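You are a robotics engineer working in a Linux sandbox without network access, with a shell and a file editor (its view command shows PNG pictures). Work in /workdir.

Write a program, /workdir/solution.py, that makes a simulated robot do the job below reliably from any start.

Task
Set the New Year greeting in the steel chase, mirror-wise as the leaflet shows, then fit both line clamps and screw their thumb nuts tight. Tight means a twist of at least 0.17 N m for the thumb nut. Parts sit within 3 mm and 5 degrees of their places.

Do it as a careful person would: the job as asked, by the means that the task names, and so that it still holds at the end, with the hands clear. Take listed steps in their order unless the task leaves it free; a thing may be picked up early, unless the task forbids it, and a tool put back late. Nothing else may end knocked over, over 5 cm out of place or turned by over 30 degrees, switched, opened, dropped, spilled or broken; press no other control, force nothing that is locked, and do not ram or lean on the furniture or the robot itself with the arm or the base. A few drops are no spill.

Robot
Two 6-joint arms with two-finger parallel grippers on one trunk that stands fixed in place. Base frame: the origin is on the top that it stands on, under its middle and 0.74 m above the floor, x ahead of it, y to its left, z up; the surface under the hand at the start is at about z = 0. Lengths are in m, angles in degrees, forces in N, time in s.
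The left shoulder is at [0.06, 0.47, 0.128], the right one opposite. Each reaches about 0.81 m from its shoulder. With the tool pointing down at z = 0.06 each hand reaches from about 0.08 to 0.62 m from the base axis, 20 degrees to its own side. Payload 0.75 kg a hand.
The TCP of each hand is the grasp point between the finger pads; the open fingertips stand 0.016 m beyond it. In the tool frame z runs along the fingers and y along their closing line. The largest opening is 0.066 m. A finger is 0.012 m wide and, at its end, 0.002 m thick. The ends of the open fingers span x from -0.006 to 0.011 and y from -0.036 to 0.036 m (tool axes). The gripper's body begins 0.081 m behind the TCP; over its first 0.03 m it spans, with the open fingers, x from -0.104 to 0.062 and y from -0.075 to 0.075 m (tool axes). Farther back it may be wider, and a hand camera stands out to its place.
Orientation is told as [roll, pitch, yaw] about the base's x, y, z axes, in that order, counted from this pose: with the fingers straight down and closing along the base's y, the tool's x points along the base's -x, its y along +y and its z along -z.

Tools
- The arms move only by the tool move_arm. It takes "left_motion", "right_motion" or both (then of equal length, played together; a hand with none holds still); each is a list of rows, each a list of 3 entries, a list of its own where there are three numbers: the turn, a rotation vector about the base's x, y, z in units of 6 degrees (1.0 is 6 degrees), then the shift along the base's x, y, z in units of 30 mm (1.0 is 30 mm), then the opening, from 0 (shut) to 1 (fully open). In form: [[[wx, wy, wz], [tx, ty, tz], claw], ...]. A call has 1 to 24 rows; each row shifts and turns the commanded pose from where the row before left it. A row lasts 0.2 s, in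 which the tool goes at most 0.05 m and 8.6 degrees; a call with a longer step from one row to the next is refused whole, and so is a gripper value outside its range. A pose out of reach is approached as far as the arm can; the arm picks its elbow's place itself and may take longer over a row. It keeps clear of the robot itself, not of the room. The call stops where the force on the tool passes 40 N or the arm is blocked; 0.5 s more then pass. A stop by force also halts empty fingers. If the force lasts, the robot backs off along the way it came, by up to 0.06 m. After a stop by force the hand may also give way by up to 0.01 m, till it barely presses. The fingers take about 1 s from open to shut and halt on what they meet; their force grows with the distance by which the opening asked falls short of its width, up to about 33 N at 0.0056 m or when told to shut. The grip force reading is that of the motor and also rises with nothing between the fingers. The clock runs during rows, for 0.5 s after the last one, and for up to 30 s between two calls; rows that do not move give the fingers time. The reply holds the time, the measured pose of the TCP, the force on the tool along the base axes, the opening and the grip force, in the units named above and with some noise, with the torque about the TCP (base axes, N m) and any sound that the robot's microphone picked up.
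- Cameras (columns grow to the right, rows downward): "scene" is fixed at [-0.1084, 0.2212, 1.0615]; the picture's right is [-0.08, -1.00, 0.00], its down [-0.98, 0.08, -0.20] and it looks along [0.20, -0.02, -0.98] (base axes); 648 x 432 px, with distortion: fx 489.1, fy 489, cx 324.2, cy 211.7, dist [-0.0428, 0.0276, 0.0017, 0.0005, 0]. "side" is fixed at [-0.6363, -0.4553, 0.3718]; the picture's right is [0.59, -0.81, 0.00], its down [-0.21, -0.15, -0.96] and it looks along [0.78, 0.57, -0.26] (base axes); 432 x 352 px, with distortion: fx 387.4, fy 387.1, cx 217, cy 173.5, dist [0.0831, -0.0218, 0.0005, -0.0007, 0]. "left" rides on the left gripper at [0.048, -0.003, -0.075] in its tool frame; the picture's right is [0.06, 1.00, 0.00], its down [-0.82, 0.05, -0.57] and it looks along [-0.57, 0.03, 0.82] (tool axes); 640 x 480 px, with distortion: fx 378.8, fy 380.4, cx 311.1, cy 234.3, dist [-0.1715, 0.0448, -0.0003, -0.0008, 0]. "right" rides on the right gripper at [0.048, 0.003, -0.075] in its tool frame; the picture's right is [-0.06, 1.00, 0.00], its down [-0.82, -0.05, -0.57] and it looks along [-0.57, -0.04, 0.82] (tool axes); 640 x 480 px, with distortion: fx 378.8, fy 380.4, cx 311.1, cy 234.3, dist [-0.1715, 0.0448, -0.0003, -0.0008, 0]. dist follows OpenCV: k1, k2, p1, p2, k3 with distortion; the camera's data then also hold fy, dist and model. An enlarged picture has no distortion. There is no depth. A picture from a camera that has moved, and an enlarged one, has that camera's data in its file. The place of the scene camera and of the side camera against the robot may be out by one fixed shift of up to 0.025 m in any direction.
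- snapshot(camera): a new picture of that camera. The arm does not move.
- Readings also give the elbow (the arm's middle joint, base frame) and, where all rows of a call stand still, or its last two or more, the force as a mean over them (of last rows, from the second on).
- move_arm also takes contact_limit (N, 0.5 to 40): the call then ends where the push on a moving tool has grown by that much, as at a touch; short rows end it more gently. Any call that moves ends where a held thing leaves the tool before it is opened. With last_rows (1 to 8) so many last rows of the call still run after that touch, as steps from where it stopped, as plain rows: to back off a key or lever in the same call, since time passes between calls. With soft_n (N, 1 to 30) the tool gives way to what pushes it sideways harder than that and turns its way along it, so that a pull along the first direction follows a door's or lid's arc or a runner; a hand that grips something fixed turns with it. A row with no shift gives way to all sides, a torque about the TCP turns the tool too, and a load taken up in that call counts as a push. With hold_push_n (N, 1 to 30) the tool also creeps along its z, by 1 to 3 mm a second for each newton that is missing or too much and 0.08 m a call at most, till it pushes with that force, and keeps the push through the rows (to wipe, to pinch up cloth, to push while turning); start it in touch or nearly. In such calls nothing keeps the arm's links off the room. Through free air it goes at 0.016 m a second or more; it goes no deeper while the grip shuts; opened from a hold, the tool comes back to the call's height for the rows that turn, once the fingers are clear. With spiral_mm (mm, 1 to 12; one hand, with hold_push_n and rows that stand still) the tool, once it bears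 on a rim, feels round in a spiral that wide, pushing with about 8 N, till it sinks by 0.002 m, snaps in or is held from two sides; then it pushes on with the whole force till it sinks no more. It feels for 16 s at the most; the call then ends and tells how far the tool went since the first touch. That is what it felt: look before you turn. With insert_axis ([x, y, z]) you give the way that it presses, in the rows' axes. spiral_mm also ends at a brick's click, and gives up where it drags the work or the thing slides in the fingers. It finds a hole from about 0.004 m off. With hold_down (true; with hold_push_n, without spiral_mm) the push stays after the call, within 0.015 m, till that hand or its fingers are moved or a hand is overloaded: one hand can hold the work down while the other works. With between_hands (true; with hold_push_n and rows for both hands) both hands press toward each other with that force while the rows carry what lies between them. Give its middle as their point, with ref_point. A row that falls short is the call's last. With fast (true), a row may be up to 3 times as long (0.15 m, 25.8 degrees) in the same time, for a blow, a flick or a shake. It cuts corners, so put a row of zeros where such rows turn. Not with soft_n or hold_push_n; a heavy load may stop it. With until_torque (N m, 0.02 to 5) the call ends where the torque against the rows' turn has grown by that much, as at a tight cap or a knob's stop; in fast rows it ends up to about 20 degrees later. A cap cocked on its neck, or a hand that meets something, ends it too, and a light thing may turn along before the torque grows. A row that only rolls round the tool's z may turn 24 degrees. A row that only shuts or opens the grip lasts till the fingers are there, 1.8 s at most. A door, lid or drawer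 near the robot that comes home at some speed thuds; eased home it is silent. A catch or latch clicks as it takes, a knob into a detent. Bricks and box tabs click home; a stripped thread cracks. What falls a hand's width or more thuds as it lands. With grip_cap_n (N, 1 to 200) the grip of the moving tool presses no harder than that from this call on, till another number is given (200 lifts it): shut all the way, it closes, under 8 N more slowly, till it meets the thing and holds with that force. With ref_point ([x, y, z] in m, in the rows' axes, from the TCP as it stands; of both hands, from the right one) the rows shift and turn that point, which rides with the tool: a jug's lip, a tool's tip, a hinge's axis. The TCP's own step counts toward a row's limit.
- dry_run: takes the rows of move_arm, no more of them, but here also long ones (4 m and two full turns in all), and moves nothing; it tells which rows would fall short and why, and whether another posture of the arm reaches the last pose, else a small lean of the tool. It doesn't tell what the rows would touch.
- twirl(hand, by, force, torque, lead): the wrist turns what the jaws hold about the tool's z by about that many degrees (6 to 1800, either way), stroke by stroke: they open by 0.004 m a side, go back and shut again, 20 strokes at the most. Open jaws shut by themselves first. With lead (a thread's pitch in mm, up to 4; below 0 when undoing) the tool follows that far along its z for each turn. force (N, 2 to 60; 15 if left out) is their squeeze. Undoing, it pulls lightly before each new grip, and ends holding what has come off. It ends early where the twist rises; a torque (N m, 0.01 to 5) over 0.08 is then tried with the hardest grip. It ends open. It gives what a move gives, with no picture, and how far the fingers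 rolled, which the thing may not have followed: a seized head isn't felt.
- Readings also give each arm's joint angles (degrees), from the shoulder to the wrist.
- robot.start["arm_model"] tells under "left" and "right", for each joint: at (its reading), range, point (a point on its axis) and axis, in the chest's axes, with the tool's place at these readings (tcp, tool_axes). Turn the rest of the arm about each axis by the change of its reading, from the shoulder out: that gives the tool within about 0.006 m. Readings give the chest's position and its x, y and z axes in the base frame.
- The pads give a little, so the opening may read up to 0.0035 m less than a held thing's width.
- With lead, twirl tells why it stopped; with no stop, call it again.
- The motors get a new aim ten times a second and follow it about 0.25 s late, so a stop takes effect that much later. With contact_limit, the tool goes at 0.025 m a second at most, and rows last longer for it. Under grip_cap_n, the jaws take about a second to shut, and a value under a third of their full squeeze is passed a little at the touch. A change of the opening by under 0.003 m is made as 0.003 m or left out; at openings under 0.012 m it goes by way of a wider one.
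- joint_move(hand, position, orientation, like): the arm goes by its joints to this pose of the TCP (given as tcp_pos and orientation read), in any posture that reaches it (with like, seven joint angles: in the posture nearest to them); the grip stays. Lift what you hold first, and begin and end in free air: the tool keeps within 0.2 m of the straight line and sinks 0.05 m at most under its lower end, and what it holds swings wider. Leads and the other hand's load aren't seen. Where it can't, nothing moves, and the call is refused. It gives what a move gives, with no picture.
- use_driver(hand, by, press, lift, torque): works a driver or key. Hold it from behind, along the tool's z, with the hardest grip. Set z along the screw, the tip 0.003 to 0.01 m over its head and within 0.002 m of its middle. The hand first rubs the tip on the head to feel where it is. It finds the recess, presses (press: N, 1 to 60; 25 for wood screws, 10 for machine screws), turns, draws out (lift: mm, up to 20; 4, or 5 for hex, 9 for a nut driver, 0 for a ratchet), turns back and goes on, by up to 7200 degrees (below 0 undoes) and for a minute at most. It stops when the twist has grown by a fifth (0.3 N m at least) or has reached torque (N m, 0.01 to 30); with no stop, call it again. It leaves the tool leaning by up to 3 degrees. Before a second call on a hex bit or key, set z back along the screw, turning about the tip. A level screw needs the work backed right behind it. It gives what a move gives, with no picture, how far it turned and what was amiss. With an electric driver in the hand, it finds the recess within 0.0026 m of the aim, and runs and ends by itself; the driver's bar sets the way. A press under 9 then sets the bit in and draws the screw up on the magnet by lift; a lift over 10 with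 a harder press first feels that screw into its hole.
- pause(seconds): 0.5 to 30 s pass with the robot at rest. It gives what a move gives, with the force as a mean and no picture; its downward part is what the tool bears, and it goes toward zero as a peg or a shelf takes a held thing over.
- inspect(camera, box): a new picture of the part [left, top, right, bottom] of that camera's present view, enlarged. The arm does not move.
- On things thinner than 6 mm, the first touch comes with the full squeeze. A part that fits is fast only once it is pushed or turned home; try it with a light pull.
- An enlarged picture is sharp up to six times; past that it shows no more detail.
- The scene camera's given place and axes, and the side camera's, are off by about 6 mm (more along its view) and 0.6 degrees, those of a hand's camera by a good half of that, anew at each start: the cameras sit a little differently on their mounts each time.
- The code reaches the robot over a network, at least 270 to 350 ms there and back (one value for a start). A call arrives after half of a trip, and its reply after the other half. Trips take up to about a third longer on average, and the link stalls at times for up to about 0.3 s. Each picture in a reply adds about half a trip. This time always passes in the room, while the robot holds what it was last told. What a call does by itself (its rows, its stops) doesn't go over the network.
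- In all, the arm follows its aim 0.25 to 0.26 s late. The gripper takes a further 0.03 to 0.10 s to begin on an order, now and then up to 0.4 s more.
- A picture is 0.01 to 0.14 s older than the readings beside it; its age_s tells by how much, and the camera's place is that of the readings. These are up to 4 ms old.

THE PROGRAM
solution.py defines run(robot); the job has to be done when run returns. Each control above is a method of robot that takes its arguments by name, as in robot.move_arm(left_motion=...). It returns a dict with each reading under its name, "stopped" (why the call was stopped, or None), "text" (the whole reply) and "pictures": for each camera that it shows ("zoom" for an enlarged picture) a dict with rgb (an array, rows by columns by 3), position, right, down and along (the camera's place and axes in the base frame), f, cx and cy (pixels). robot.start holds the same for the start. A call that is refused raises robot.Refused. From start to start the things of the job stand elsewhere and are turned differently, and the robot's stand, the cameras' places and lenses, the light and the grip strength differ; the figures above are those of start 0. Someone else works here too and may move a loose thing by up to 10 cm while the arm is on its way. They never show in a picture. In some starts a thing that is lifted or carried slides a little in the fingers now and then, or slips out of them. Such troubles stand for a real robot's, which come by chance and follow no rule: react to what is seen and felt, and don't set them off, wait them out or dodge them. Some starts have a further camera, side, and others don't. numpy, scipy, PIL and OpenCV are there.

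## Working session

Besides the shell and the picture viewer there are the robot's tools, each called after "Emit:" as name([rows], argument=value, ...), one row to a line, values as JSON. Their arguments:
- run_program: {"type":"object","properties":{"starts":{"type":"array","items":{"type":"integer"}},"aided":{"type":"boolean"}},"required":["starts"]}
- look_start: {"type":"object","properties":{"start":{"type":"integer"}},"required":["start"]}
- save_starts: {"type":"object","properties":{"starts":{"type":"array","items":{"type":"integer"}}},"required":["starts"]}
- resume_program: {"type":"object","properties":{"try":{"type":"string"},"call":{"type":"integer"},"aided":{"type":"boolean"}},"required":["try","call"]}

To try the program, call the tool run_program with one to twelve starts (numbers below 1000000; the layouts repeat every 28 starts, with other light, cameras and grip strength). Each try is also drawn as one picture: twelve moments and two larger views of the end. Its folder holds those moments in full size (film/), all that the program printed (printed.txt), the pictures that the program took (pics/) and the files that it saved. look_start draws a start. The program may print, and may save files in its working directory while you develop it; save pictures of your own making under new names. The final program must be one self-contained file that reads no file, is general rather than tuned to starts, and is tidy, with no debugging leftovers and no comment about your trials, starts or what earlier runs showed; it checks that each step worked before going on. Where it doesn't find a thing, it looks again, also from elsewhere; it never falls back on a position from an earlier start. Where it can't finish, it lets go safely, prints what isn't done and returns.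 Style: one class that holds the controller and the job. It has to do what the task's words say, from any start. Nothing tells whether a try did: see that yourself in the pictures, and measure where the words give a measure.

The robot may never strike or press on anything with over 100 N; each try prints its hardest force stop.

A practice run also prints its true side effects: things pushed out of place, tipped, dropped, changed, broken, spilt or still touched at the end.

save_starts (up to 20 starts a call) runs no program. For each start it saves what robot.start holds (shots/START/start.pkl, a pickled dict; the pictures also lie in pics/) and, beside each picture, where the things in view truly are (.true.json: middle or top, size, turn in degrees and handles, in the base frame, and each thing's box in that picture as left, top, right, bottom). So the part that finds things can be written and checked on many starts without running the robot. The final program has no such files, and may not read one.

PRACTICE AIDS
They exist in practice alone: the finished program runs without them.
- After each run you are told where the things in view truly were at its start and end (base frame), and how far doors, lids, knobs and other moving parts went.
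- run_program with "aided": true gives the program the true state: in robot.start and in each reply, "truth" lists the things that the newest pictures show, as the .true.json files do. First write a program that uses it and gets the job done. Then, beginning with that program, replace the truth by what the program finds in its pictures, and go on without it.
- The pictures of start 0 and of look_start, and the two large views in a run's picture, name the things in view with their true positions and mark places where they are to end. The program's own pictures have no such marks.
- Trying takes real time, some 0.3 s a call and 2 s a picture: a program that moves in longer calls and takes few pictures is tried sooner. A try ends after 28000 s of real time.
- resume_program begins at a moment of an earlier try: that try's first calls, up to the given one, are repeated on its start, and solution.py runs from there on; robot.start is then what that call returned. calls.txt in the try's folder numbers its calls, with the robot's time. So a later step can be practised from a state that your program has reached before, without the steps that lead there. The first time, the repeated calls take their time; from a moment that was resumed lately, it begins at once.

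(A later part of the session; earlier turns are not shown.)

```bash
cd /workdir; cat src/b_core.py
```

```text
class Typesetter:
    """The controller and the job."""

    class Setback(Exception):
        """A step did not work out; it may be tried again after a new look."""

    class Blocked(Setback):
        """The robot's own body or a joint's end kept the arm from its way."""

    def __init__(self, robot):
        self.robot = robot
        self.shapes = {kind: shape_of(kind) for kind in SIZES}
        self.covariance = np.zeros((0, 0))
        self.unknowns = []
        self.things = []
        self.chase = self.new_thing("chase", np.eye(4), spread(1, 1))
        self.steps = job_steps()
        self.setbacks = 0
        self.felt = np.zeros(len(TABLE), bool)
        self.area = np.zeros((0, 2))
        self.vacated, self.last_seen = [], []
        self.fumbled = np.zeros(3)
        self.arms = [self.new_arm("left", 1), self.new_arm("right", -1)]
        self.take_readings(robot.start)
        for arm in self.arms:
            arm.aim = arm.goal = arm.reading
            arm.mount = invert(arm.reading) @ self.as_picture(robot.start["pictures"][arm.name]).place

    # ------------------------------------------------------------------ estimation

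    def unknown(self, value, sigma):
        """Add six numbers to the filter: joint offsets, or the error of a pose."""
        count = len(self.covariance)
        self.covariance = block_diag(self.covariance, np.diag(sigma ** 2))
        self.unknowns.append(Record(value=value, rows=slice(count, count + 6)))
        return self.unknowns[-1]

    def fade(self, unknown, keep, sigma):
        """Keep that share of what is known about an unknown and let the rest lapse to `sigma`."""
        self.covariance[unknown.rows] *= keep
        self.covariance[:, unknown.rows] *= keep
        self.covariance[unknown.rows, unknown.rows] += (1 - keep ** 2) * np.diag(sigma ** 2)

    def loosen(self, thing, sigma):
        """Allow for a thing's having shifted by about `sigma`."""
        self.covariance[thing.pose.rows, thing.pose.rows] += np.diag(sigma ** 2)

    def restart(self, thing, pose, sigma, carrier=None):
        """A thing is now at `pose`: in the base frame, or in that of the arm or the chase that carries it."""
        thing.pose.value, thing.carrier = pose, carrier
        self.fade(thing.pose, 0, sigma)

    def new_thing(self, kind, pose, sigma, size=None):
        thing = Record(kind=kind, size=np.array(size or SIZES[kind]), pose=self.unknown(pose, sigma), carrier=None,
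                       origin=pose, misses=0, merit=1.0, on_felt=False)
        self.things.append(thing)
        return thing

    def new_arm(self, name, side):
        model = self.robot.start["arm_model"][name]
        chest = np.array(self.robot.start["chest position"])
        axes = np.array(model["axis"])[JOINTS]
        points = (np.array(model["point"])[JOINTS] + chest) * 1000
        along, right = np.array([-.574, .0345 * side, .818]), np.array([.06 * side, .9982, 0])
        seat = frame([right, np.cross(along, right), along], (48, -2.4 * side, -75))
        return Record(name=name, side=side, shoulder=points[1], points=points,
                      axes=axes / np.linalg.norm(axes, axis=1, keepdims=True),
                      zero=np.radians(model["at"])[JOINTS],
                      home=frame(model["tool_axes"], (np.array(model["tcp"]) + chest) * 1000),
                      offsets=self.unknown(np.zeros(6), np.radians([.9, .5, .5, 2.5, 2.0, 2.5])),
                      seat=self.unknown(seat, spread(4, .25)),
                      play=self.unknown(np.eye(4), spread(.5, .15)),
                      reading=None, lag=np.zeros(6), claw=FULL_OPENING, parked=False, calibrated=False)

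    @staticmethod
    def kinematics(arm, joints):
        """The tool's pose, and the twist of each joint in the base frame."""
        pose, twists = np.eye(4), []
        for axis, point, angle in zip(arm.axes, arm.points, joints - arm.zero):
            direction = pose[:3, :3] @ axis
            twists.append(np.r_[np.cross(apply(pose, point), direction), direction])
            pose = pose @ shift(*point) @ step_pose(np.r_[0, 0, 0, axis * angle]) @ shift(*-point)
        return pose @ arm.home, np.array(twists).T

    def joints_for(self, arm, pose):
        azimuth = bearing(pose[:3, 3] - arm.shoulder)
        roll = wrap(bearing(-pose[:3, 0]) - azimuth)
        joints = np.radians([-arm.side * azimuth, 20, 90, 0, 70, arm.side * roll])
        scale = spread(1, 1 / DEGREE * WRIST)
        for _ in range(12):
            reached, twists = self.kinematics(arm, joints)
            slope = scale[:, None] * (adjoint(shift(*-reached[:3, 3])) @ twists)
            error = scale * difference(pose, reached)
            joints = joints + np.clip(np.linalg.solve(slope.T @ slope + 200 * np.eye(6), slope.T @ error), -.4, .4)
            if np.abs(error).max() < .5:
                break
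        return joints

    def bend(self, arm, joints, by):
        """What turning the joints a little farther does to the tool's pose."""
        return self.kinematics(arm, joints + by)[0] @ invert(self.kinematics(arm, joints)[0])

    def tool(self, arm):
        """Where the tool truly is, as far as is known."""
        return self.bend(arm, arm.joints, arm.offsets.value) @ arm.reading @ arm.play.value

    def where(self, thing):
        if thing.carrier is None:
            return thing.pose.value
        return (self.where(self.chase) if thing.carrier is self.chase else self.tool(thing.carrier)) @ thing.pose.value

    def top(self, thing):
        return self.where(thing)[2, 3] + thing.size[2]

    def held(self, arm):
        return next((thing for thing in self.things if thing.carrier is arm), None)

    def pieces(self):
        return [thing for thing in self.things if thing is not self.chase]

    def loose(self):
        return [thing for thing in self.pieces() if thing.carrier is None]

    def pending(self):
        return [step for step in self.steps if not step.done]

    def in_chase(self, thing):
        return invert(self.where(self.chase)) @ self.where(thing)

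    def over_chase(self, point):
        return (np.abs(apply(invert(self.where(self.chase)), (*point[:2], 0))[:2]) < self.chase.size[:2] / 2).all()

    def take_readings(self, reply):
        for arm in self.arms:
            reading = shift(*np.array(reply[arm.name + "_tcp_pos"]) * 1000)
            reading[:3, :3] = Rotation.from_euler("xyz", reply[arm.name + "_orientation"], True).as_matrix()
            reading = reading @ DOWN
            if arm.reading is not None:
                moved = np.linalg.norm(difference(reading, arm.reading) * spread(1, 100 / DEGREE))
                keep = np.exp(-moved / 150)
                arm.play.value = step_pose(keep * pose_step(arm.play.value))
                self.fade(arm.play, keep, spread(.5, .15))
            arm.reading = reading
            arm.joints = np.radians(reply[arm.name + "_joint angles"])[JOINTS]
            arm.opening = reply[arm.name + "_opening"] * 1000

    def expect(self, arm, thing):
        """A thing's pose before the hand's camera, and its slope by the unknowns. None is the tool."""
        slope = np.zeros((6, len(self.covariance)))
        in_tool = np.eye(4)
        if thing:
            slope[:, thing.pose.rows] = np.eye(6)
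            in_tool = thing.pose.value
        if thing and thing.carrier is self.chase:
            slope[:, self.chase.pose.rows] = adjoint(invert(thing.pose.value))
        if thing and thing.carrier is not arm:
            in_tool = invert(self.tool(arm)) @ self.where(thing)
            slope[:, arm.play.rows] = -adjoint(invert(in_tool))
            twists = self.kinematics(arm, arm.joints + arm.offsets.value)[1]
            slope[:, arm.offsets.rows] = -adjoint(invert(self.where(thing))) @ twists
        seen = invert(arm.seat.value) @ in_tool
        slope[:, arm.seat.rows] = -adjoint(invert(seen))
        return seen, slope

    def learn(self, slope, prior, fit):
        """Take in a fit that moved an expected pose, which was uncertain by `prior`."""
        gain = self.covariance @ slope.T @ np.linalg.inv(prior)
        self.covariance -= gain @ (prior - fit.covariance) @ gain.T
        self.covariance = (self.covariance + self.covariance.T) / 2
        change = gain @ fit.step
        for unknown in self.unknowns:
            part = change[unknown.rows]
            unknown.value = unknown.value + part if unknown.value.ndim == 1 else unknown.value @ step_pose(part)

    # ------------------------------------------------------------------ seeing

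    @staticmethod
    def as_picture(data, arm=None):
        image = cv2.GaussianBlur(data["rgb"].astype(np.float32), (0, 0), .7)
        return Record(image=image, clear=np.ones(image.shape[:2], np.float32), arm=arm,
                      focal=np.array([data["f"], data.get("fy", data["f"])]),
                      centre=np.array([data["cx"], data["cy"]]), dist=data.get("dist", (0,) * 5),
                      place=frame([data["right"], data["down"], data["along"]], np.array(data["position"]) * 1000))

    def look(self, arm):
        picture = self.as_picture(self.robot.snapshot(camera=arm.name)["pictures"][arm.name], arm)
        arm.reading = picture.place @ invert(arm.mount)
        return picture

    def camera(self, picture):
        return self.tool(picture.arm) @ picture.arm.seat.value if picture.arm else picture.place

    def unhidden(self, picture, level=np.inf):
        """The part of a picture that neither the fingers nor pieces that stand out above `level` cover."""
        mask, arm = picture.clear.copy(), picture.arm
        if arm:
            for side in (-1, 1):
                finger = (np.array(FINGER_COVER) + (0, arm.opening / 2, 0)) * (1, side, 1)
                cover(mask, project(picture, apply(invert(arm.seat.value), finger)))
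        for thing in self.pieces():
            if self.top(thing) > level + 2.5:
                self.blank(picture, mask, self.where(thing), thing.size, level)
        return cv2.erode(mask, np.ones((3, 3)))

    def blank(self, picture, mask, pose, size, level=0.0):
        """Take out of a mask what a box covers with its part above `level`."""
        corners = apply(pose, box_corners(np.add(size, (1.5, 1.5, .5))))
        corners[:, 2] = np.maximum(corners[:, 2], level)
        corners = apply(invert(self.camera(picture)), corners)
        if corners[:, 2].min() > 20:
            cover(mask, cv2.convexHull(project(picture, corners).astype(np.float32))[:, 0])

    @staticmethod
    def overhead(picture, mask, plane, half, cell):
        """A plane (given before the camera) as seen from straight above, and where it is seen."""
        steps = np.arange(-half, half + 1) * cell
        points = apply(plane, np.dstack([*np.meshgrid(steps, steps), np.zeros((len(steps),) * 2)]))
        pixels = project(picture, points)
        blur = .4 * cell * picture.focal[0] / np.linalg.norm(plane[:3, 3])
        image = cv2.GaussianBlur(picture.image, (0, 0), max(blur, .3))
        return sample(image, pixels), sample(mask, pixels, 0) * (points[..., 2] > 20)

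    def search(self, picture, mask, seen, kind, reach, angles, cell):
        """Score a kind of thing at all shifts up to `reach` from `seen`; gives best scores and angles."""
        shape = self.shapes[kind]
        core = int(np.hypot(*shape.size[:2]) / 2 / cell) + 2
        image, clear = self.overhead(picture, mask, seen @ shift(z=shape.size[2]), int(reach / cell) + core, cell)
        image = cv2.GaussianBlur(image, (0, 0), .7)
        slopes = (np.gradient(image, axis=1) + 1j * np.gradient(image, axis=0)) * clear[..., None]
        floor = 1.5 + .03 * image.mean(2)
        fields = []
        for colour in np.unique(shape.colours, axis=0):
            if colour.any():
                field = slopes @ colour / np.hypot(np.abs(slopes @ colour), floor)
            else:
                field = (slopes ** 2).sum(2) / ((np.abs(slopes) ** 2).sum(2) + floor ** 2)
            fields.append((np.dstack([field.real, field.imag]).astype(np.float32),
                           (shape.colours == colour).all(1), 1 if colour.any() else 2))
        scores = []
        for angle in angles:
            twist = np.exp(1j * angle * DEGREE)
            spots = (shape.points @ (1, 1j, 0)) * twist / cell + core * (1 + 1j)
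            normals = (shape.tangents @ (1, 1j, 0)) * twist * 1j
            score = 0
            for field, chosen, power in fields:
                kernel = np.zeros((2 * core + 1,) * 2, complex)
                cells = np.round(spots.imag[chosen]).astype(int), np.round(spots.real[chosen]).astype(int)
                np.add.at(kernel, cells, normals[chosen] ** power * shape.weights[chosen])
                score = score + cv2.matchTemplate(field, np.dstack([kernel.real, kernel.imag]).astype(np.float32),
                                                  cv2.TM_CCORR)
            scores.append(score / shape.weights.sum())
        return np.max(scores, 0), np.asarray(angles)[np.argmax(scores, 0)]

    @staticmethod
    def peaks(scores, angles, cell, count, apart=8.0):
        """The best places of a search, each as its score and its pose from where the search began."""
        scores, found = scores.copy(), []
        for _ in range(count):
            row, column = np.unravel_index(scores.argmax(), scores.shape)
            x, y = (np.array([column, row]) - len(scores) // 2) * cell
            found.append((scores[row, column], shift(x, y) @ turn("z", angles[row, column])))
            cv2.circle(scores, (int(column), int(row)), int(apart / cell), -1, -1)
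        return found

    @staticmethod
    def edges(picture, mask, shape, seen, span):
        """For each sample of an outline, the nearest edge in the picture that has the right colours."""
        points = apply(seen, shape.points)
        pixels = project(picture, points)
        tangents = project(picture, apply(seen, shape.points + .1 * shape.tangents)) - pixels
        tangents /= np.linalg.norm(tangents, axis=1, keepdims=True) + 1e-12
        normals = tangents[:, ::-1] * (1, -1)
        across, along = np.arange(-span - 1.5, span + 1.6, .5), np.linspace(-2.4, 2.4, 5)
        profiles = sample(picture.image, pixels[:, None, None] + across[:, None, None] * normals[:, None, None]
                          + along[:, None] * tangents[:, None, None]).mean(2)
        steps, across = profiles[:, 4:] - profiles[:, :-4], across[3:-3]
        rises = np.where(shape.colours.any(1)[:, None], np.einsum("nsc,nc->ns", steps, shape.colours),
                         np.linalg.norm(steps, axis=2))
        before, rise, after = rises[:, :-2], rises[:, 1:-1], rises[:, 2:]
        merit = np.where((rise >= before) & (rise >= after), rise * np.exp(-.5 * (across / span) ** 2), 0)
        best = np.arange(len(points)), merit.argmax(1)
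        offsets = across[best[1]] + .25 * (before - after)[best] / np.minimum((before - 2 * rise + after)[best], -1e-6)
        eye = invert(seen)[:3, 3] - shape.points
< truncated lines 284-360 >
...reach, angles) if reach else expected
        # An outline that is a little too large or small passes for a nearer or farther thing.
        ray = np.r_[invert(expected)[:3, 3] - (0, 0, thing.size[2]), 0, 0, 0] * .3 / thing.size[:2].min()
        prior = slope @ self.covariance @ slope.T + np.outer(ray, ray) + np.diag(spread(.1, .05) ** 2)
        fit = self.fit(picture, mask, self.shapes[thing.kind], seen, expected, prior, (12, 8) * large + (5, 3, 2, 2))
        good = (fit.share >= least and fit.shown > (.04 if large and reach < 10 else .15) and fit.surprise < 8
                and (large or self.likeness(picture, mask, thing.kind, fit.seen) > .6))
        if good:
            self.learn(slope, prior, fit)
        return good

    def track_fingers(self, picture):
        """Measure how the camera sits on its hand by the fingertips in its picture."""
        expected, slope = self.expect(picture.arm, None)
        prior, shape = slope @ self.covariance @ slope.T, finger_shape(picture.arm.opening)
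        fits = [self.fit(picture, picture.clear, shape, shift(x, y) @ expected, expected, prior,
                         (18, 12, 8, 5, 3, 2)) for x in (-2, 2) for y in (-4, 0, 4)]
        fit = max(fits, key=lambda fit: fit.share)
        if fit.share > .8:
            self.learn(slope, prior, fit)
        return fit.share > .8

    def surfaces(self, picture, mask, pose, size):
        """The heights of what a box at about this pose may rest on: the felt, the chase or the table."""
        body = picture.clear.copy()
        self.blank(picture, body, pose, size)
        ring = (cv2.erode(body, np.ones((3, 3))) > cv2.erode(body, np.ones((19, 19)))) & (mask > 0)
        if is_felt(picture.image[ring]).sum() > .3 * ring.sum():
            return [FELT]
        return [SLOT_FLOOR, CHASE_TOP] if self.over_chase(pose[:2, 3]) else [0.0]

    def standing(self, picture, mask, kind, seen):
        """The upright pose of a fitted piece on what it stands on."""
        camera, top = self.camera(picture), SIZES[kind][2]
        pose = camera @ seen
        level = min(self.surfaces(picture, mask, pose, SIZES[kind]), key=lambda level: abs(level - pose[2, 3]))
        ray = apply(pose, (0, 0, top)) - camera[:3, 3]
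        foot = camera[:3, 3] + ray * (level + top - camera[2, 3]) / ray[2] - (0, 0, top)
        return shift(*foot) @ turn("z", bearing(pose[:3, 0]))

    def spot(self, picture, centre, reach, kinds=PIECES):
        """The pieces that a picture shows within reach of a point of the table."""
        level = (SLOT_FLOOR + CHASE_TOP) / 2 if self.over_chase(centre) else FELT
        mask, origin = self.unhidden(picture), invert(self.camera(picture)) @ shift(*centre[:2], level)
        prior, finds = np.diag(spread((2, 2, 3), (1, 1, 6)) ** 2), []
        for kind in kinds:
            scores = self.search(picture, mask, origin, kind, reach, range(0, REPEATS.get(kind, 360), 10), 1.0)
            for score, place in self.peaks(*scores, 1.0, 8):
                if score < .5:
                    break
                fit = self.fit(picture, mask, self.shapes[kind], origin @ place, origin @ place, prior, (4, 3, 2, 2))
                likeness = self.likeness(picture, mask, kind, fit.seen)
                if fit.shown > .85 and fit.share > (.85 if kind in ("space", "slab") else .7) and likeness > .75:
                    pose = self.standing(picture, mask, kind, fit.seen)
                    finds.append(Record(kind=kind, merit=score * likeness ** 2 - .3 * (kind == "space"),
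                                        pose=pose, on_felt=np.isclose(pose[2, 3], FELT)))
        kept = []
        for find in sorted(finds, key=lambda find: -find.merit):
            if (distances(find.pose[:3, 3], [other.pose[:2, 3] for other in kept]) > 10
                    and find.merit > (.75 if find.kind == "nut" else .2)):
                kept.append(find)
        return kept

    def cross_edges(self, picture, plane, half, cell):
        """Where something lies on the chase: it breaks the pattern, which is the same all along."""
        chase, beside = self.where(self.chase), picture.clear.copy()
        self.blank(picture, beside, chase @ shift(z=CHASE_TOP), (200, 87, 0))
        mask = self.unhidden(picture, 0) * (1 - beside)
        for line in LINES:
            for x, y, size in ((SLOT_END, line.y, (3, 21, 8)), (-SLOT_BACK, line.y, (3, 21, 8)),
                               (-STUD_X, line.y, (9, 9, 23)), (90, -39.5, (3, 8, 8))):
                self.blank(picture, mask, chase @ shift(line.way * x, y, SLOT_FLOOR), size)
        image, clear = self.overhead(picture, mask, plane, half, cell)
        slopes = np.gradient(cv2.GaussianBlur(np.log(image + 12).mean(2), (0, 0), .5, sigmaY=1.5), axis=1)
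        marks = np.uint8(np.abs(slopes) > .04) & cv2.erode(np.uint8(clear > .99), np.ones((3, 5)))
        return cv2.morphologyEx(marks, cv2.MORPH_CLOSE, np.ones((3, int(22 / cell) | 1)), borderValue=0)

    def patches(self, picture, kind, centre, reach):
        """Sharp patches in the colour of a kind of piece that no known thing accounts for, as rectangles."""
        mask, chase, cell, grey = self.unhidden(picture, 0), self.where(self.chase), .5, kind in ("space", "nut")
        plane = shift(*centre[:2], 22) @ turn("z", bearing(chase[:3, 0]))
        view = invert(self.camera(picture)) @ plane, int(reach / cell), cell
        if grey:
            self.blank(picture, mask, chase, self.chase.size)
        image, clear = self.overhead(picture, mask, *view)
        marks = self.cross_edges(picture, *view) if grey else 0
        disc = cv2.getStructuringElement(cv2.MORPH_ELLIPSE, (13, 13))
        coloured = cv2.morphologyEx(np.uint8(has_colour(kind, image) & (clear > .99)) | marks, cv2.MORPH_OPEN, disc)
        contrast, found = cv2.morphologyEx(image, cv2.MORPH_GRADIENT, np.ones((5, 5))).max(2) + 15.0 * marks, []
        for contour in cv2.findContours(coloured, cv2.RETR_EXTERNAL, cv2.CHAIN_APPROX_NONE)[0]:
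            middle, sides, angle = cv2.minAreaRect(contour)
            sides, area = (np.array(sides) + 1) * cell, cv2.contourArea(contour) * cell ** 2
            fitting = area > max(100, .6 * sides.prod()) and sides.max() < 1.4 * np.linalg.norm(SIZES[kind])
            if fitting and np.median(contrast[contour[:, 0, 1], contour[:, 0, 0]]) > 14:
                pose = plane @ shift(*(np.array(middle) * cell - reach)) @ turn("z", angle + 90 * sides.argmax())
                found.append(Record(kind=kind, pose=pose, sides=np.sort(sides)[::-1]))
        for slab in self.spot(picture, centre, reach, ["slab"] * (kind == "space")):
            if distances(slab.pose[:3, 3], [self.where(thing)[:2, 3] for thing in self.pieces()]) > 14:
                found.append(Record(kind=kind, pose=slab.pose, sides=SIZES["slab"][:2]))
        return found

    # ------------------------------------------------------------------ moving

    def command_for(self, arm, goal, ways=np.zeros(6)):
        """What has to be commanded for the tool to come to `goal`, with each joint turning its way, 1 or -1."""
        reach = (distances(apply(goal, (0, 0, -WRIST)), arm.shoulder[:2]) - 400) / 150
        lead = arm.lag + (SAG + ways[:, None] * FRICTION) @ (1, reach) * DEGREE
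        return self.bend(arm, self.joints_for(arm, goal), lead - arm.offsets.value) @ goal @ invert(arm.play.value)

    def joint_steps(self, arm, start, end):
        return self.joints_for(arm, end) - self.joints_for(arm, start)

    @staticmethod
    def path(arm, start, end, pace):
        """Poses on the straight way from `start` to `end`, clear of the shoulder and within the wrist's range."""
        ends = np.array([start[:3, 3], end[:3, 3]]) - arm.shoulder
        azimuths, headings = bearing(ends.T), [bearing(-pose[:3, 0]) for pose in (start, end)]
        swing = np.diff(azimuths + wrap(headings - azimuths))[0]
        first, last = turn("z", -headings[0]) @ start, turn("z", -headings[1]) @ end
        lean, least = difference(last, first)[3:], np.hypot(*ends.T[:2]).min()
        count = max(np.linalg.norm(ends[1] - ends[0]) / pace, (abs(swing) + np.linalg.norm(lean) / DEGREE) / 8.3)
        poses = []
        for part in np.linspace(0, 1, int(count) + 2):
            out = ends[0] + part * (ends[1] - ends[0])
            out[:2] *= max(least / np.hypot(*out[:2]), 1)
            poses.append(turn("z", headings[0] + part * swing) @ step_pose(np.r_[0, 0, 0, part * lean]) @ first)
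            poses[-1][:3, 3] = arm.shoulder + out
        return poses

    @staticmethod
    def row(arm, step):
        return [(step[3:] / DEGREE / 6).tolist(), (step[:3] / 30).tolist(), arm.claw / FULL_OPENING]

    def play(self, arm, poses, **options):
        """Command poses, one a row; tells by the reply whether the stop that `options` ask for came."""
        rows = [self.row(arm, difference(after, before)) for before, after in zip([arm.aim] + poses, poses)]
        arm.aim, arm.parked = poses[-1], False
        for first in range(0, len(rows), 24):
            reply = self.robot.move_arm(**{arm.name + "_motion": rows[first:first + 24]}, **options)
            self.take_readings(reply)
            if reply["stopped"] or "out of reach" in reply["text"]:
                arm.aim, arm.goal = self.command_for(arm, self.tool(arm)), self.tool(arm)
                if not reply["stopped"]:
                    raise self.Blocked(f"the {arm.name} arm does not get there")
                break
        if self.held(arm) and arm.opening < 6:
            raise self.Setback(f"the {self.held(arm).kind} slipped out")
        if reply["stopped"] and not (options and re.search("torque|sank", reply["stopped"])):
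            raise self.Setback(reply["stopped"])
        return reply

    def move(self, arm, *goals, pace=15.0, rest=0):
        """Go through true tool poses, `pace` millimetres a row, and stand still for `rest` rows."""
        poses, start = [arm.aim], self.tool(arm)
        for goal in goals:
            ways = np.clip(self.joint_steps(arm, start, goal) / (.15 * DEGREE), -1, 1)
            leg = self.path(arm, self.command_for(arm, arm.goal, ways), self.command_for(arm, goal, ways), pace)
            poses += self.path(arm, poses[-1], leg[1], 45)[1:] + leg[2:]
            arm.goal = start = goal
        return self.play(arm, poses[1:] + poses[-1:] * rest)

    def descend(self, arm, goal, heights):
        """Come down to `goal` through free air in stages, learning at each how far the joints still lag."""
        for height in heights:
            self.move(arm, shift(z=height) @ goal, pace=10)
            if np.linalg.norm((arm.goal - self.tool(arm))[:3, 3]) > 20:
                self.start_afresh(arm)
                raise self.Setback(f"the {arm.name} arm fell short")
            arm.lag = np.clip(arm.lag + .6 * self.joint_steps(arm, self.tool(arm), arm.goal), -.03, .03)

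    def jump(self, arm, goal):
        """Go by the joints, which also tells for certain what the arm's command is."""
        aim = self.command_for(arm, goal)
        angles = Rotation.from_matrix((aim @ DOWN)[:3, :3]).as_euler("xyz", True)
        like = np.insert(np.degrees(self.joints_for(arm, aim)), 2, 0)
        self.take_readings(self.robot.joint_move(hand=arm.name, position=(aim[:3, 3] / 1000).tolist(),
                                                 orientation=angles.tolist(), like=like.tolist()))
        arm.aim, arm.goal = aim, goal

    def grip(self, arm, opening):
        arm.claw = opening
        self.play(arm, [arm.aim])

    def rise(self, arm, height=CARRY):
        if arm.goal[2, 3] < height - 1:
            with suppress(self.Blocked):
                self.move(arm, shift(z=height - arm.goal[2, 3]) @ arm.goal)

    def cross(self, arm, goal):
        """Go straight to a pose in free air; where the robot itself is in the way, higher up and by the joints."""
        try:
            self.move(arm, goal, pace=28 if self.held(arm) else 36)
        except self.Blocked:
            self.rise(arm, HIGH)
            self.jump(arm, shift(z=max(HIGH - goal[2, 3], 0)) @ goal)
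            self.move(arm, goal)

    def start_afresh(self, arm):
        """Go up into free air and there set the command, which has become uncertain."""
        self.rise(arm)
        self.jump(arm, arm.goal)

    def park(self, arm):
        if not arm.parked:
            self.rise(arm, HIGH)
            self.cross(arm, shift(270, 440 * arm.side, 200) @ DOWN)
            self.jump(arm, arm.goal)
            arm.parked = True

    def make_room(self, arm):
        self.park(self.arms[arm is self.arms[0]])

    def travel(self, arm, goal):
        """Go to `goal`, or above it, at a height that clears everything on the table."""
        self.make_room(arm)
        self.rise(arm)
        self.cross(arm, shift(z=max(CARRY - goal[2, 3], 0)) @ goal)

    def strain(self, arm, goal):
        """How awkward it is for an arm to come down to a pose; infinite beyond the joints' ranges."""
        wrist = apply(goal, (0, 0, -WRIST)) + (0, 0, max(CARRY - goal[2, 3], 0)) - arm.shoulder
        roll, pitch = abs(wrap(bearing(-goal[:3, 0]) - bearing(goal[:3, 3] - arm.shoulder))), 70
        if np.linalg.norm(wrist) > 592:
            return np.inf
        if goal[2, 2] > -.95:
            pitch, roll = np.abs(np.degrees(self.joints_for(arm, goal)[4:]))
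        if roll > 166:
            return np.inf
        overhang = max(self.outside(corner) for corner in apply(goal, BODY[[0, 15, 16, 31]]))
        return (max(np.linalg.norm(wrist) - 530, 0) / 20 + max(210 - np.hypot(*wrist[:2]), 0) / 40
                + max(roll - 90, 0) / 60 + max(35 - pitch, 0) / 6 + max(overhang - 125, 0) / 15)

    def reaches(self, arm, *goals):
        """Ask the robot whether the arm gets down to these poses without meeting itself."""
        if max(self.strain(arm, goal) for goal in goals) == np.inf:
            return False
        self.make_room(arm)
        rows, start = [], arm.aim
        for goal in goals:
            for end in (self.command_for(arm, shift(z=height) @ goal) for height in (30, -4)):
                poses = self.path(arm, start, end, 1000)
                rows.append(self.row(arm, sum(map(difference, poses[1:], poses))))
                start = end
        short = re.search(r"short: row ([\d, ]+)", self.robot.dry_run(**{arm.name + "_motion": rows})["text"])
        return not short or all(int(row) % 2 for row in re.findall(r"\d+", short[1]))

    def best(self, options):
        """The cheapest of some options whose arm can take up all of its poses, or None."""
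        options = list(options)
        for option in options:
            option.cost += sum(self.strain(option.arm, pose) for pose in option.poses) + .2 * option.arm.parked
        for option in sorted(options, key=lambda option: option.cost)[:24]:
            if option.cost < 14 and self.reaches(option.arm, *option.poses):
                return option
        return None
```

```bash
cd /workdir; sed -n 280,364p src/b_core.py
```

```text
        merit = np.where((rise >= before) & (rise >= after), rise * np.exp(-.5 * (across / span) ** 2), 0)
        best = np.arange(len(points)), merit.argmax(1)
        offsets = across[best[1]] + .25 * (before - after)[best] / np.minimum((before - 2 * rise + after)[best], -1e-6)
        eye = invert(seen)[:3, 3] - shape.points
        facing = np.cross(shape.tangents, eye)[:, 2] / np.linalg.norm(eye, axis=1)
        shown = (sample(mask, pixels[None], 0)[0] > .99) & (points[:, 2] > 20)
        return Record(normals=normals, pixels=pixels + offsets[:, None] * normals, shown=shown,
                      weights=np.where(facing < -.08, shape.near, shape.weights) * shown,
                      found=np.clip(merit[best] / 8 - .4, 0, 1), contrast=np.tanh(steps[:, 1:-1][best].mean(1) / 40))

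    def fit(self, picture, mask, shape, seen, expected, covariance, spans):
        """Draw an outline onto the picture's edges, starting at `seen` and held by what is expected.

        Glare makes bright things look larger, by `bloom` pixels all round; that is fitted too.
        """
        stiffness, bloom = block_diag(np.linalg.inv(covariance), 1 / .3 ** 2), 0.0
        for span in spans:
            edges = self.edges(picture, mask, shape, seen, span)
            for _ in range(3):
                errors, *nudged = [((project(picture, apply(seen, shape.points + nudge)) - edges.pixels)
                                    * edges.normals).sum(1) for nudge in np.r_[np.zeros((1, 3)), .01 * np.eye(3)]]
                slope = (np.array(nudged) - errors).T / .01
                slope = np.c_[slope, np.cross(shape.points, slope), -edges.contrast]
                errors -= bloom * edges.contrast
                trust = edges.weights * edges.found / (1 + (errors / max(.25 * span, .5)) ** 2) ** 1.5 / .7 ** 2
                curvature = slope.T @ (slope * trust[:, None]) + stiffness
                pull = slope.T @ (trust * errors) + stiffness @ np.r_[pose_step(invert(expected) @ seen), bloom]
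                change = -np.linalg.solve(curvature, pull)
                seen, bloom = seen @ step_pose(change[:6]), bloom + change[6]
        step = pose_step(invert(expected) @ seen)
        return Record(seen=seen, step=step, covariance=np.linalg.inv(curvature)[:6, :6], bloom=bloom,
                      surprise=np.sqrt(step @ stiffness[:6, :6] @ step),
                      share=edges.weights @ (edges.found * (np.abs(errors) < 1.2)) / max(edges.weights.sum(), 1e-6),
                      shown=np.average(edges.shown, weights=shape.weights))

    def likeness(self, picture, mask, kind, seen):
        """How much the top inside a fitted outline looks like that kind of piece, up to 1."""
        width, depth, top = SIZES[kind]
        image, clear = self.overhead(picture, mask, seen @ shift(z=top), 24, .5)
        grid = np.dstack(np.meshgrid(*[np.arange(-24, 25) * .5] * 2))
        if kind in GLYPHS:
            # The face is bright and the shoulder below it dark; the walls between them are left out.
            eye = invert(seen)[:3, 3] - (0, 0, top - RELIEF)
            drop = RELIEF * eye[:2] / eye[2]
            face, *walls = [glyph_picture(kind, part * drop, 24, .5) for part in (0, .5, 1)]
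            shoulder = (np.abs(grid - drop) < (width / 2 - .9, depth / 2 - .9)).all(2)
            inside = (face > .7) | shoulder & (np.max(walls, 0) < face + .2)
        elif kind == "nut":
            inside = np.abs(np.linalg.norm(grid, axis=2) - 7.5) < 3
        else:
            inside = (np.abs(grid) < (width / 2 - 1, depth / 2 - 1)).all(2)
        inside &= clear > .99
        if inside.sum() < 80:
            return 0.0
        colours = image[inside] + 12
        if kind in GLYPHS:
            return np.nan_to_num(np.corrcoef(np.log(colours[:, :2].sum(1)), face[inside])[0, 1])
        red, green, blue = colours.T
        if kind == "clamp":
            return np.mean((blue > 1.12 * red) & (blue > .98 * green))
        return np.mean(~is_felt(colours) & (blue < 1.65 * red) & (blue > .7 * np.maximum(red, green)))

    def seek(self, picture, thing, reach, angles):
        """The pose before the camera at which a thing shows best, within reach of where it is expected."""
        expected, mask = self.expect(picture.arm, thing)[0], self.unhidden(picture, self.top(thing))
        if thing is self.chase:
            return expected @ self.peaks(*self.search(picture, mask, expected, "chase", reach, angles, 2), 2, 1)[0][1]
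        peaks = self.peaks(*self.search(picture, mask, expected, thing.kind, reach, angles, .7), .7, 6, 1.5)
        prior, rated = np.diag(spread((1, .3, 1), (.6, 1.5, .5)) ** 2), []
        for place in [np.eye(4)] + [place for _, place in peaks]:
            fit = self.fit(picture, mask, self.shapes[thing.kind], *[expected @ place] * 2, prior, (4, 3, 2, 2))
            likeness = max(self.likeness(picture, mask, thing.kind, fit.seen), 0)
            into_pads = abs((fit.seen - expected)[0, 3]) * (thing.carrier is picture.arm)
            rated.append((fit.share * likeness ** 2 - np.linalg.norm(place[:3, 3]) / 100 - into_pads / 16, fit.seen))
        return max(rated, key=lambda pair: pair[0])[1]

    def track(self, picture, thing, reach=0.0, angles=(0,), least=.6):
        """Measure a thing, if need be after a search round where it is expected; tells if it is there."""
        expected, slope = self.expect(picture.arm, thing)
        mask, large = self.unhidden(picture, self.top(thing)), thing is self.chase
        seen = self.seek(picture, thing, reach, angles) if reach else expected
        # An outline that is a little too large or small passes for a nearer or farther thing.
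        ray = np.r_[invert(expected)[:3, 3] - (0, 0, thing.size[2]), 0, 0, 0] * .3 / thing.size[:2].min()
        prior = slope @ self.covariance @ slope.T + np.outer(ray, ray) + np.diag(spread(.1, .05) ** 2)
        fit = self.fit(picture, mask, self.shapes[thing.kind], seen, expected, prior, (12, 8) * large + (5, 3, 2, 2))
```

```bash
cd /workdir; sed -n 1,400p src/c_job.py
```

```text
    # ------------------------------------------------------------------ finding the things

    def outside(self, point):
        """How far a point lies outside the area of the trays and the chase, beyond which tall things may stand."""
        if len(self.area) < 3:
            return np.inf
        return max(-cv2.pointPolygonTest(cv2.convexHull(np.float32(self.area)), tuple(point[:2]), True), 0)

    def look_from(self, arm, goal):
        arm.claw = arm.claw if self.held(arm) else FULL_OPENING
        with suppress(self.Blocked, self.robot.Refused):
            self.travel(arm, goal)
            self.move(arm, goal, rest=1)
        return self.look(arm)

    def view(self, arm, point, height=105.0, twist=0.0):
        """A picture with a point of the table well before the hand's camera, or None."""
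        heading = bearing(point[:2] - arm.shoulder[:2]) + twist
        for swing in (0, 60, -60, 120, -120):
            for back in (45, 10, 110):
                goal = shift(*point[:2], height) @ turn("z", heading + swing) @ shift(-back) @ DOWN
                if self.outside(goal[:3, 3]) < 25 and self.reaches(arm, goal):
                    return self.look_from(arm, goal)
        return None

    def best_view(self, goals):
        """A picture from one of some poses, each given with its cost, by whichever arm gets there best."""
        option = self.best(Record(arm=arm, poses=[goal], cost=cost) for goal, cost in goals for arm in self.arms)
        return option and self.look_from(option.arm, *option.poses)

    def nearest_arm(self, point):
        return min(self.arms, key=lambda arm: distances(point, arm.shoulder[:2]))

    def note_felt(self, picture):
        """Mark the points of the table where a picture shows the felt of a tray."""
        points = apply(invert(self.camera(picture)), np.c_[TABLE, np.full(len(TABLE), FELT)])
        pixels = project(picture, points)[None]
        shown = (sample(self.unhidden(picture), pixels, 0)[0] > .99) & (points[:, 2] > 20)
        felt = np.float32(shown & is_felt(sample(cv2.blur(picture.image, (5, 5)), pixels)[0]))
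        self.felt |= cv2.blur(felt.reshape(GRID.shape[1:]), (3, 3)).ravel() > .5
        self.area = np.unique(np.r_[self.area, TABLE[self.felt]], axis=0)

    def overviews(self):
        """Wide pictures of the table: the fixed camera's first, then the hands' from the side and from above."""
        for arm in self.arms:
            self.park(arm)
        yield self.as_picture(self.robot.snapshot(camera="scene")["pictures"]["scene"])
        for arm in self.arms:
            self.move(arm, shift(250, 400 * arm.side, 220) @ turn("z", -90 * arm.side) @ DOWN, rest=1)
            yield self.look(arm)
            self.park(arm)
        for arm in self.arms if len(self.area) else ():
            yield self.view(arm, self.area.mean(0), 180)

    def find_chase(self, arm=None):
        """Look for the chase all over the table, and make sure of it from close by."""
        for picture in filter(None, self.overviews()):
            self.note_felt(picture)
            origin = shift(250)
            scores = self.search(picture, self.unhidden(picture), invert(self.camera(picture)) @ origin, "chase",
                                 300, range(0, 360, 5), 2.5)
            for score, place in self.peaks(*scores, 2.5, 3, 60):
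                middle = (origin @ place)[:3, 3]
                if score - self.outside(middle) / 300 > .33:
                    self.restart(self.chase, origin @ place, spread((25, 25, .2), (.05, .05, 6)))
                    if self.close_in(arm or self.nearest_arm(middle)):
                        return
        raise self.Setback("the chase is not to be found")

    def close_in(self, arm):
        """Measure the chase from three sides, and with it the errors of an arm and its camera."""
        seen = 0
        for height, twist, reach in ((130, 0, 60), (80, 35, 8), (70, -30, 8)):
            picture = self.view(arm, self.where(self.chase)[:3, 3], height, twist)
            if not picture:
                return False
            if not seen and not self.held(arm):
                self.track_fingers(picture)
            if not self.track(picture, self.chase, reach, range(-15, 16, 3) if reach > 10 else (-2, 0, 2)):
                break
            self.note_felt(picture)
            self.area = np.r_[self.area, apply(self.where(self.chase), box_corners(self.chase.size))[:4, :2]]
            seen += 1
        arm.calibrated = seen > 1
        return arm.calibrated

    def sight_chase(self, picture):
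        """Measure the chase, which a touch or another hand may have shifted."""
        before = self.where(self.chase)
        self.loosen(self.chase, spread((.7, .7, .02), (.005, .005, .3)))
        if not self.track(picture, self.chase, 8, (-3, 0, 3), .5):
            self.loosen(self.chase, spread((30, 30, .02), (.005, .005, 10)))
            if not self.track(picture, self.chase, 130, range(-45, 46, 3), .7):
                self.rise(picture.arm)
                if not self.close_in(picture.arm):
                    self.find_chase(picture.arm)
                raise self.Setback("the chase was lost from sight")
        if np.linalg.norm(difference(self.where(self.chase), before) / spread(8, 4)) > 1:
            raise self.Setback("the chase has moved")

    def adopt(self, find, thing=None):
        """Take a find for the present pose of a thing, or for a new thing."""
        sigma = spread((4, 4, .3 if find.on_felt else 2), (.2, .2, 4))
        if thing is None:
            thing = self.new_thing(find.kind, find.pose, sigma)
        else:
            repeat = REPEATS.get(find.kind, 360)
            turned = wrap(bearing(self.where(thing)[:3, 0]) - bearing(find.pose[:3, 0]))
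            self.restart(thing, find.pose @ turn("z", repeat * round(turned / repeat)), sigma)
        thing.merit, thing.on_felt = find.merit, find.on_felt
        return thing

    def take_stock(self, picture, centre, reach):
        """Note the pieces that stand in the trays round a point; gives what looks like a missing one elsewhere."""
        strays = []
        for find in self.spot(picture, centre, reach):
            there = [thing for thing in self.pieces() if distances(self.where(thing)[:3, 3], find.pose[:2, 3]) < 11
                     and (find.kind, thing.kind, find.on_felt) != ("nut", "clamp", False)]
            if not there and find.on_felt:
                self.adopt(find)
            elif not there and find.kind in self.missing() and find.merit > (.35 if find.kind == "space" else .5):
                strays.append(Record(kind=find.kind, pose=find.pose, sides=SIZES[find.kind][:2]))
            elif there and there[0].carrier is None and there[0].merit < find.merit:
                if there[0].kind != find.kind:
                    self.forget(there.pop(0))
                self.adopt(find, *there[:1])
        return strays

    def forget(self, thing):
        self.things = [other for other in self.things if other is not thing]
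        for step in self.steps:
            step.thing = None if step.thing is thing else step.thing

    def lose(self, thing):
        """Give a thing up; it is to be looked for where it was, and along the way that it was carried."""
        now = self.where(thing)[:3, 3]
        if thing.on_felt and thing.carrier is None:
            self.vacated.append(now)
        carried = any(thing.carrier is arm for arm in self.arms)
        self.last_seen = list(np.linspace(now, thing.origin[:3, 3] if carried else now, 6)[:, :2])
        self.forget(thing)

    def missing(self):
        """The kinds of piece of which fewer are known than the job needs."""
        needed, known = [step.kind for step in self.steps], [thing.kind for thing in self.things]
        return sorted({kind for kind in needed if known.count(kind) < needed.count(kind)})

    def survey(self):
        """Make sure that no piece is missing; a second search looks from another side."""
        if not (self.sweep(0) or self.sweep(70)):
            raise self.Setback("not to be found: " + ", ".join(self.missing()))
        self.last_seen = []

    def sweep(self, twist):
        """Look over the table until no piece is missing: where one was lost, the trays, then round them."""
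        unseen, lost, examined = np.ones(len(TABLE), bool), self.last_seen, []
        centre = lost[2] if lost else self.tool(max(self.arms, key=lambda arm: not arm.parked))[:2, 3]
        while self.missing():
            gaps = distances(TABLE, TABLE[self.felt])
            if lost:
                gaps = np.minimum(gaps + 30, distances(TABLE, lost) - 70)
            gaps = np.minimum(gaps, distances(TABLE, self.where(self.chase)[:2, 3]) / 2 + 30)
            rings = np.where(unseen, np.ceil(np.maximum(gaps - 10, 0) / 50), np.inf)
            if rings.min() > 3:
                return False
            first = np.argmin(rings * 2000 + distances(TABLE, centre))
            centre = TABLE[(rings == rings[first]) & (distances(TABLE, TABLE[first]) < 85)].mean(0)
            unseen[first] = False
            picture = self.view(self.nearest_arm(centre), centre, twist=twist)
            if not picture:
                unseen &= distances(TABLE, [centre, TABLE[first]]) > 40
                continue
            strays = self.take_stock(picture, centre, 90)
            self.note_felt(picture)
            points = apply(invert(self.camera(picture)), np.c_[TABLE, np.full(len(TABLE), 25)])
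            clear = sample(cv2.erode(self.unhidden(picture), np.ones((61, 61)), borderValue=0),
                           project(picture, points)[None], 0)[0]
            unseen &= (clear < .99) | (distances(TABLE, centre) > 80)
            if lost or rings.min() > 0:
                strays += [patch for kind in self.missing() for patch in self.patches(picture, kind, centre, 105)]
                for stray in strays:
                    place = stray.pose[:3, 3]
                    if stray.kind in self.missing() and self.outside(place) < 130 and distances(place, examined) > 15:
                        self.rescue(stray.kind, place)
                        examined.append(place[:2])
        return True

    def orient_symmetric(self):
        """Take pieces that look the same both ways to stand the way round that their neighbours do."""
        others = [thing for thing in self.loose() if thing.kind in GLYPHS and thing.kind not in REPEATS]
        for thing in self.loose():
            if thing.on_felt and REPEATS.get(thing.kind) == 180:
                nearest = min(others + [self.chase],
                              key=lambda other: distances(self.where(other)[:3, 3], self.where(thing)[:2, 3]))
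                if self.where(thing)[:3, 0] @ self.where(nearest)[:3, 0] < 0:
                    thing.pose.value = thing.pose.value @ turn("z", 180)

    # ------------------------------------------------------------------ picking up

    @staticmethod
    def grasp(step, heading, tilt, room):
        """The tool's pose in the frame of a piece, with the fingertips `room` away from its neighbour in the line."""
        width, _, top = SIZES[step.kind]
        along = 6.0 if step.kind == "clamp" else -step.line.way * max(6 + room - width / 2, 0)
        corner = 5 * np.sin(abs(tilt) * DEGREE) * (step.kind == "clamp")
        return (shift(along, 0, top - GRIP_DEPTHS[step.kind] + corner)
                @ hand_pose(heading, tilt, (0, 0, TIP[2]) if step.kind == "nut" else TIP))

    @staticmethod
    def span(thing, grasp):
        """A thing's width between the fingers."""
        return thing.size[0] if thing.kind == "nut" else np.abs(grasp[:2, 1]) @ thing.size[:2]

    def crowding(self, thing, grasp, pose):
        """How far the open hand would reach into other things when it grasps a thing that is at `pose`."""
        half = self.span(thing, grasp) / 2 + 5
        fingers = [(x, side * (half + y), z) for x, z, thick in FINGER_HULL for y in (0, thick) for side in (-1, 1)]
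        points = apply(pose @ grasp, np.r_[fingers, BODY])
        points, worst = points[points[:, 2] < 36], 0.0
        for other in self.things:
            if other is not thing:
                inside = other.size * (.5, .5, 0) + 2 - np.abs(apply(invert(self.where(other)), points))
                inside[:, 2] = 2 * (self.top(other) + 1.5 - points[:, 2])
                worst = inside.min(1).max(initial=worst)
        return worst

    def destination(self, arm, step, grasp):
        """A step's place in the chase; a nut goes there turned so that the arm's wrist is straight."""
        if step.kind != "nut":
            return step.place
        pose = self.where(self.chase) @ step.place
        return step.place @ turn("z", bearing(pose[:3, 3] - arm.shoulder) - bearing(-(pose @ grasp)[:3, 0]))

    def grips(self, step, things, headings):
        """All ways to take one of these things, each with what it costs."""
        tilts = [0] if step.kind == "nut" else [0, 8, -8, 16, -16, 24, -24, 32, -32]
        for thing, heading, tilt in product(things, range(0, 360, 30) if step.kind == "nut" else headings, tilts):
            grasp = self.grasp(step, heading, tilt, 2 if thing.on_felt else 5)
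            cost = abs(tilt) / 8 + (tilt < 0) * .3 + self.crowding(thing, grasp, self.where(thing)) + thing.misses
            for arm in self.arms:
                yield Record(arm=arm, thing=thing, grasp=grasp, cost=cost)

    def transfer(self, grip, target, cost=0.0):
        """The option of taking a thing by a grip and bringing it to `target`."""
        return Record(arm=grip.arm, thing=grip.thing, grasp=grip.grasp, target=target, cost=grip.cost + cost,
                      poses=[self.where(grip.thing) @ grip.grasp, target @ grip.grasp])

    def free_places(self, near):
        """The nearest places in the trays that have been emptied, well apart."""
        taken, free = [self.where(thing)[:2, 3] for thing in self.loose() if thing.kind != "lump"], []
        for place in sorted(self.vacated, key=lambda place: distances(place, near[:2])):
            if distances(place, taken) > 32:
                taken.append(place[:2])
                free.append(shift(*place[:2], FELT))
        return free[:4]

    def fetch(self, step):
        """Pick up a piece for a step; one that no grip takes to its place is first stood elsewhere."""
        self.survey()
        self.orient_symmetric()
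        things = [step.thing] if step.thing else [thing for thing in self.loose() if thing.kind == step.kind]
        chase = self.where(self.chase)
        option = self.best(self.transfer(grip, chase @ self.destination(grip.arm, step, grip.grasp))
                           for grip in self.grips(step, things, (0, 180)))
        if option:
            self.pick(option.arm, option.thing, option.grasp)
            if step.kind == "space" and option.arm.opening > DEPTH:
                self.put_back(option.arm)
                self.lose(option.thing)
                self.rescue(step.kind, self.where(option.thing)[:3, 3], lying=True)
                raise self.Setback("the space lay on its side")
            step.thing = option.thing
            return option.arm
        self.restage(step, things)
        raise self.Setback(f"no grip takes the {step.kind} straight to its place")

    def restage(self, step, things):
        """Stand one of these things on an emptied place, turned as the chase is, from where it is easy to take on."""
        chase, options = self.where(self.chase), []
        grips = list(self.grips(step, things, (0, 90, 180, 270)))
        grasps = [self.grasp(step, heading, tilt, 2) for heading in (0, 180) for tilt in (0, 24, -24)]
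        for near in (chase @ step.place, self.where(things[0])):
            for place in self.free_places(near[:3, 3])[:3]:
                place = place @ turn("z", bearing(chase[:3, 0]))
                onward = min(self.strain(arm, place @ grasp)
                             + self.strain(arm, chase @ self.destination(arm, step, grasp) @ grasp)
                             for arm in self.arms for grasp in grasps)
                options += [self.transfer(grip, place, min(onward, 6)) for grip in grips]
        option = self.best(options)
        if option:
            self.carry(option)

    def confirm(self, arm, thing):
        """Make sure from close by that a thing is what and where it is thought to be."""
        picture, before = self.look(arm), self.where(thing)
        finds = self.spot(picture, before[:3, 3], 16)
        alike = [find for find in finds if find.kind == thing.kind]
        if alike:
            self.adopt(min(alike, key=lambda find: distances(find.pose[:3, 3], before[:2, 3])), thing)
        if not (self.track(picture, thing) if alike else not finds and self.track(picture, thing, 3, least=.85)):
            self.lose(thing)
            self.take_stock(picture, before[:3, 3], 110)
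            raise self.Setback(f"the {thing.kind} is not where it was")
        if np.linalg.norm(difference(self.where(thing), before) / spread(15, 15)) > 1:
            raise self.Setback(f"the {thing.kind} has been moved")

    def arrive(self, arm, goal, slack):
        """Bring the open hand down to within `slack` of `goal`, going up again if it lands on something."""
        for _ in range(4):
            self.descend(arm, goal, [0])
            error = (invert(goal) @ self.tool(arm))[:3, 3]
            if (np.abs(error) < slack).all():
                return
            if error[2] < -3.5:
                self.move(arm, shift(z=8 - error[2]) @ goal)
        raise self.Setback("the fingers do not get into place")

    def pick(self, arm, thing, grasp):
        arm.claw = self.span(thing, grasp) + 11
        self.travel(arm, self.where(thing) @ grasp)
        self.descend(arm, self.where(thing) @ grasp, [30])
        if thing.kind == "lump":
            self.descend(arm, self.where(thing) @ grasp, [22])
            self.fumbled = (self.where(thing) @ grasp)[:3, 1]
            self.arrive(arm, self.where(thing) @ grasp, (2.5, 2.5, 2 if thing.settled else 9))
        else:
            self.confirm(arm, thing)
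            self.descend(arm, self.where(thing) @ grasp, [GRIP_DEPTHS[thing.kind] + 5])
            thing.misses += 1
            if not self.track(self.look(arm), thing):
                raise self.Setback(f"the {thing.kind} has been moved")
            self.arrive(arm, self.where(thing) @ grasp, (2, 2.5, 2 if thing.kind in GLYPHS else 1.3))
            self.track(self.look(arm), thing)
        self.grip(arm, 0)
        if arm.opening < 6 or abs(arm.opening - self.span(thing, grasp)) > (12 if thing.kind == "lump" else 3):
            raise self.Setback(f"the fingers did not take the {thing.kind} squarely")
        thing.misses, thing.origin, self.fumbled = 0, self.where(thing), np.zeros(3)
        if thing.on_felt:
            self.vacated.append(thing.origin[:3, 3])
        # The pads centre the piece between them and square it up.
        pose = invert(grasp)
        pose[:3, 3] = (invert(self.tool(arm)) @ thing.origin)[:3, 3] * (1, 0, 1) + pose[:3, 3] * (0, 1, 0)
        self.restart(thing, pose, spread((1, .3, .8), (.6, 1.5, .5)), arm)

    def release(self, arm, pose, carrier=None):
        """Let go of what the hand holds, which then rests at `pose`."""
        thing = self.held(arm)
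        thing.on_felt = abs(pose[2, 3] - FELT) < 1 and not carrier and thing.kind != "lump"
        self.restart(thing, pose, spread((1.5, .7, .4), (.5, .5, 1)), carrier)
        self.grip(arm, arm.opening + 12)

    def set_down(self, arm, pose):
        goal = pose @ invert(self.held(arm).pose.value)
        self.travel(arm, goal)
        self.descend(arm, goal, [25, 8])
        self.move(arm, shift(z=-1) @ goal, pace=3)
        self.release(arm, pose)
        self.rise(arm)

    def put_back(self, arm):
        """Stand what the hand holds on the emptied place nearest to where it came from."""
        origin, grasp = self.held(arm).origin, invert(self.held(arm).pose.value)
        places = [place @ turn("z", bearing(origin[:3, 0])) for place in self.free_places(origin[:3, 3])]
        self.set_down(arm, next((place for place in places if self.reaches(arm, place @ grasp)), origin))

    def carry(self, option):
        self.pick(option.arm, option.thing, option.grasp)
        self.set_down(option.arm, option.target)

    # ------------------------------------------------------------------ pieces that have fallen

    def size_up(self, kind, place, lying):
        """Look straight down on a stray piece, which shows its outline however it lies; gives it as a lump."""
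        plumb = shift(19, 0, 65) @ hand_pose(0, -20, (0, 0, 0))
        for _ in range(3):
            picture = self.best_view((shift(*place[:2]) @ turn("z", side) @ plumb, 0) for side in range(0, 360, 30))
            if not picture:
                return None
            strays = [] if lying else self.take_stock(picture, place, 30)
            if not (strays and kind == "nut"):
                strays += self.patches(picture, kind, place, 50)
            if not strays:
                return None
            stray = min(strays[::-1], key=lambda stray: distances(stray.pose[:3, 3], place[:2]) // 10)
            place, before = stray.pose[:3, 3], place
            if distances(place, before[:2]) < 9:
                break
        pose = shift(*place[:2]) @ turn("z", bearing(stray.pose[:3, 0]))
        floor = max(self.surfaces(picture, self.unhidden(picture), shift(z=8) @ pose, (*stray.sides, 14)))
        lump = self.new_thing("lump", shift(z=floor) @ pose, spread(2, 3), (*stray.sides, 18.0))
        lump.piece, lump.settled = kind, False
        lump.picture = Record(**{**vars(picture), "place": self.camera(picture)})
        return lump

    def lump_grips(self, lump, side, heading, tilt):
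        """Take a lump low down, where the picture shows clear ground for the fingers."""
        low = 2.5 if self.where(lump)[2, 3] > FELT + 1 else 4.0
        grasp = turn("z", side) @ shift(z=low + 5 * np.sin(abs(tilt) * DEGREE)) @ hand_pose(heading, tilt)
        goal, half, picture = self.where(lump) @ grasp, self.span(lump, grasp) / 2, lump.picture
        tips = [[(x, way * (half + y), TIP[2] - 5) for x in range(-3, 12, 2) for y in (4, 6, 8, 10)] for way in (-1, 1)]
```

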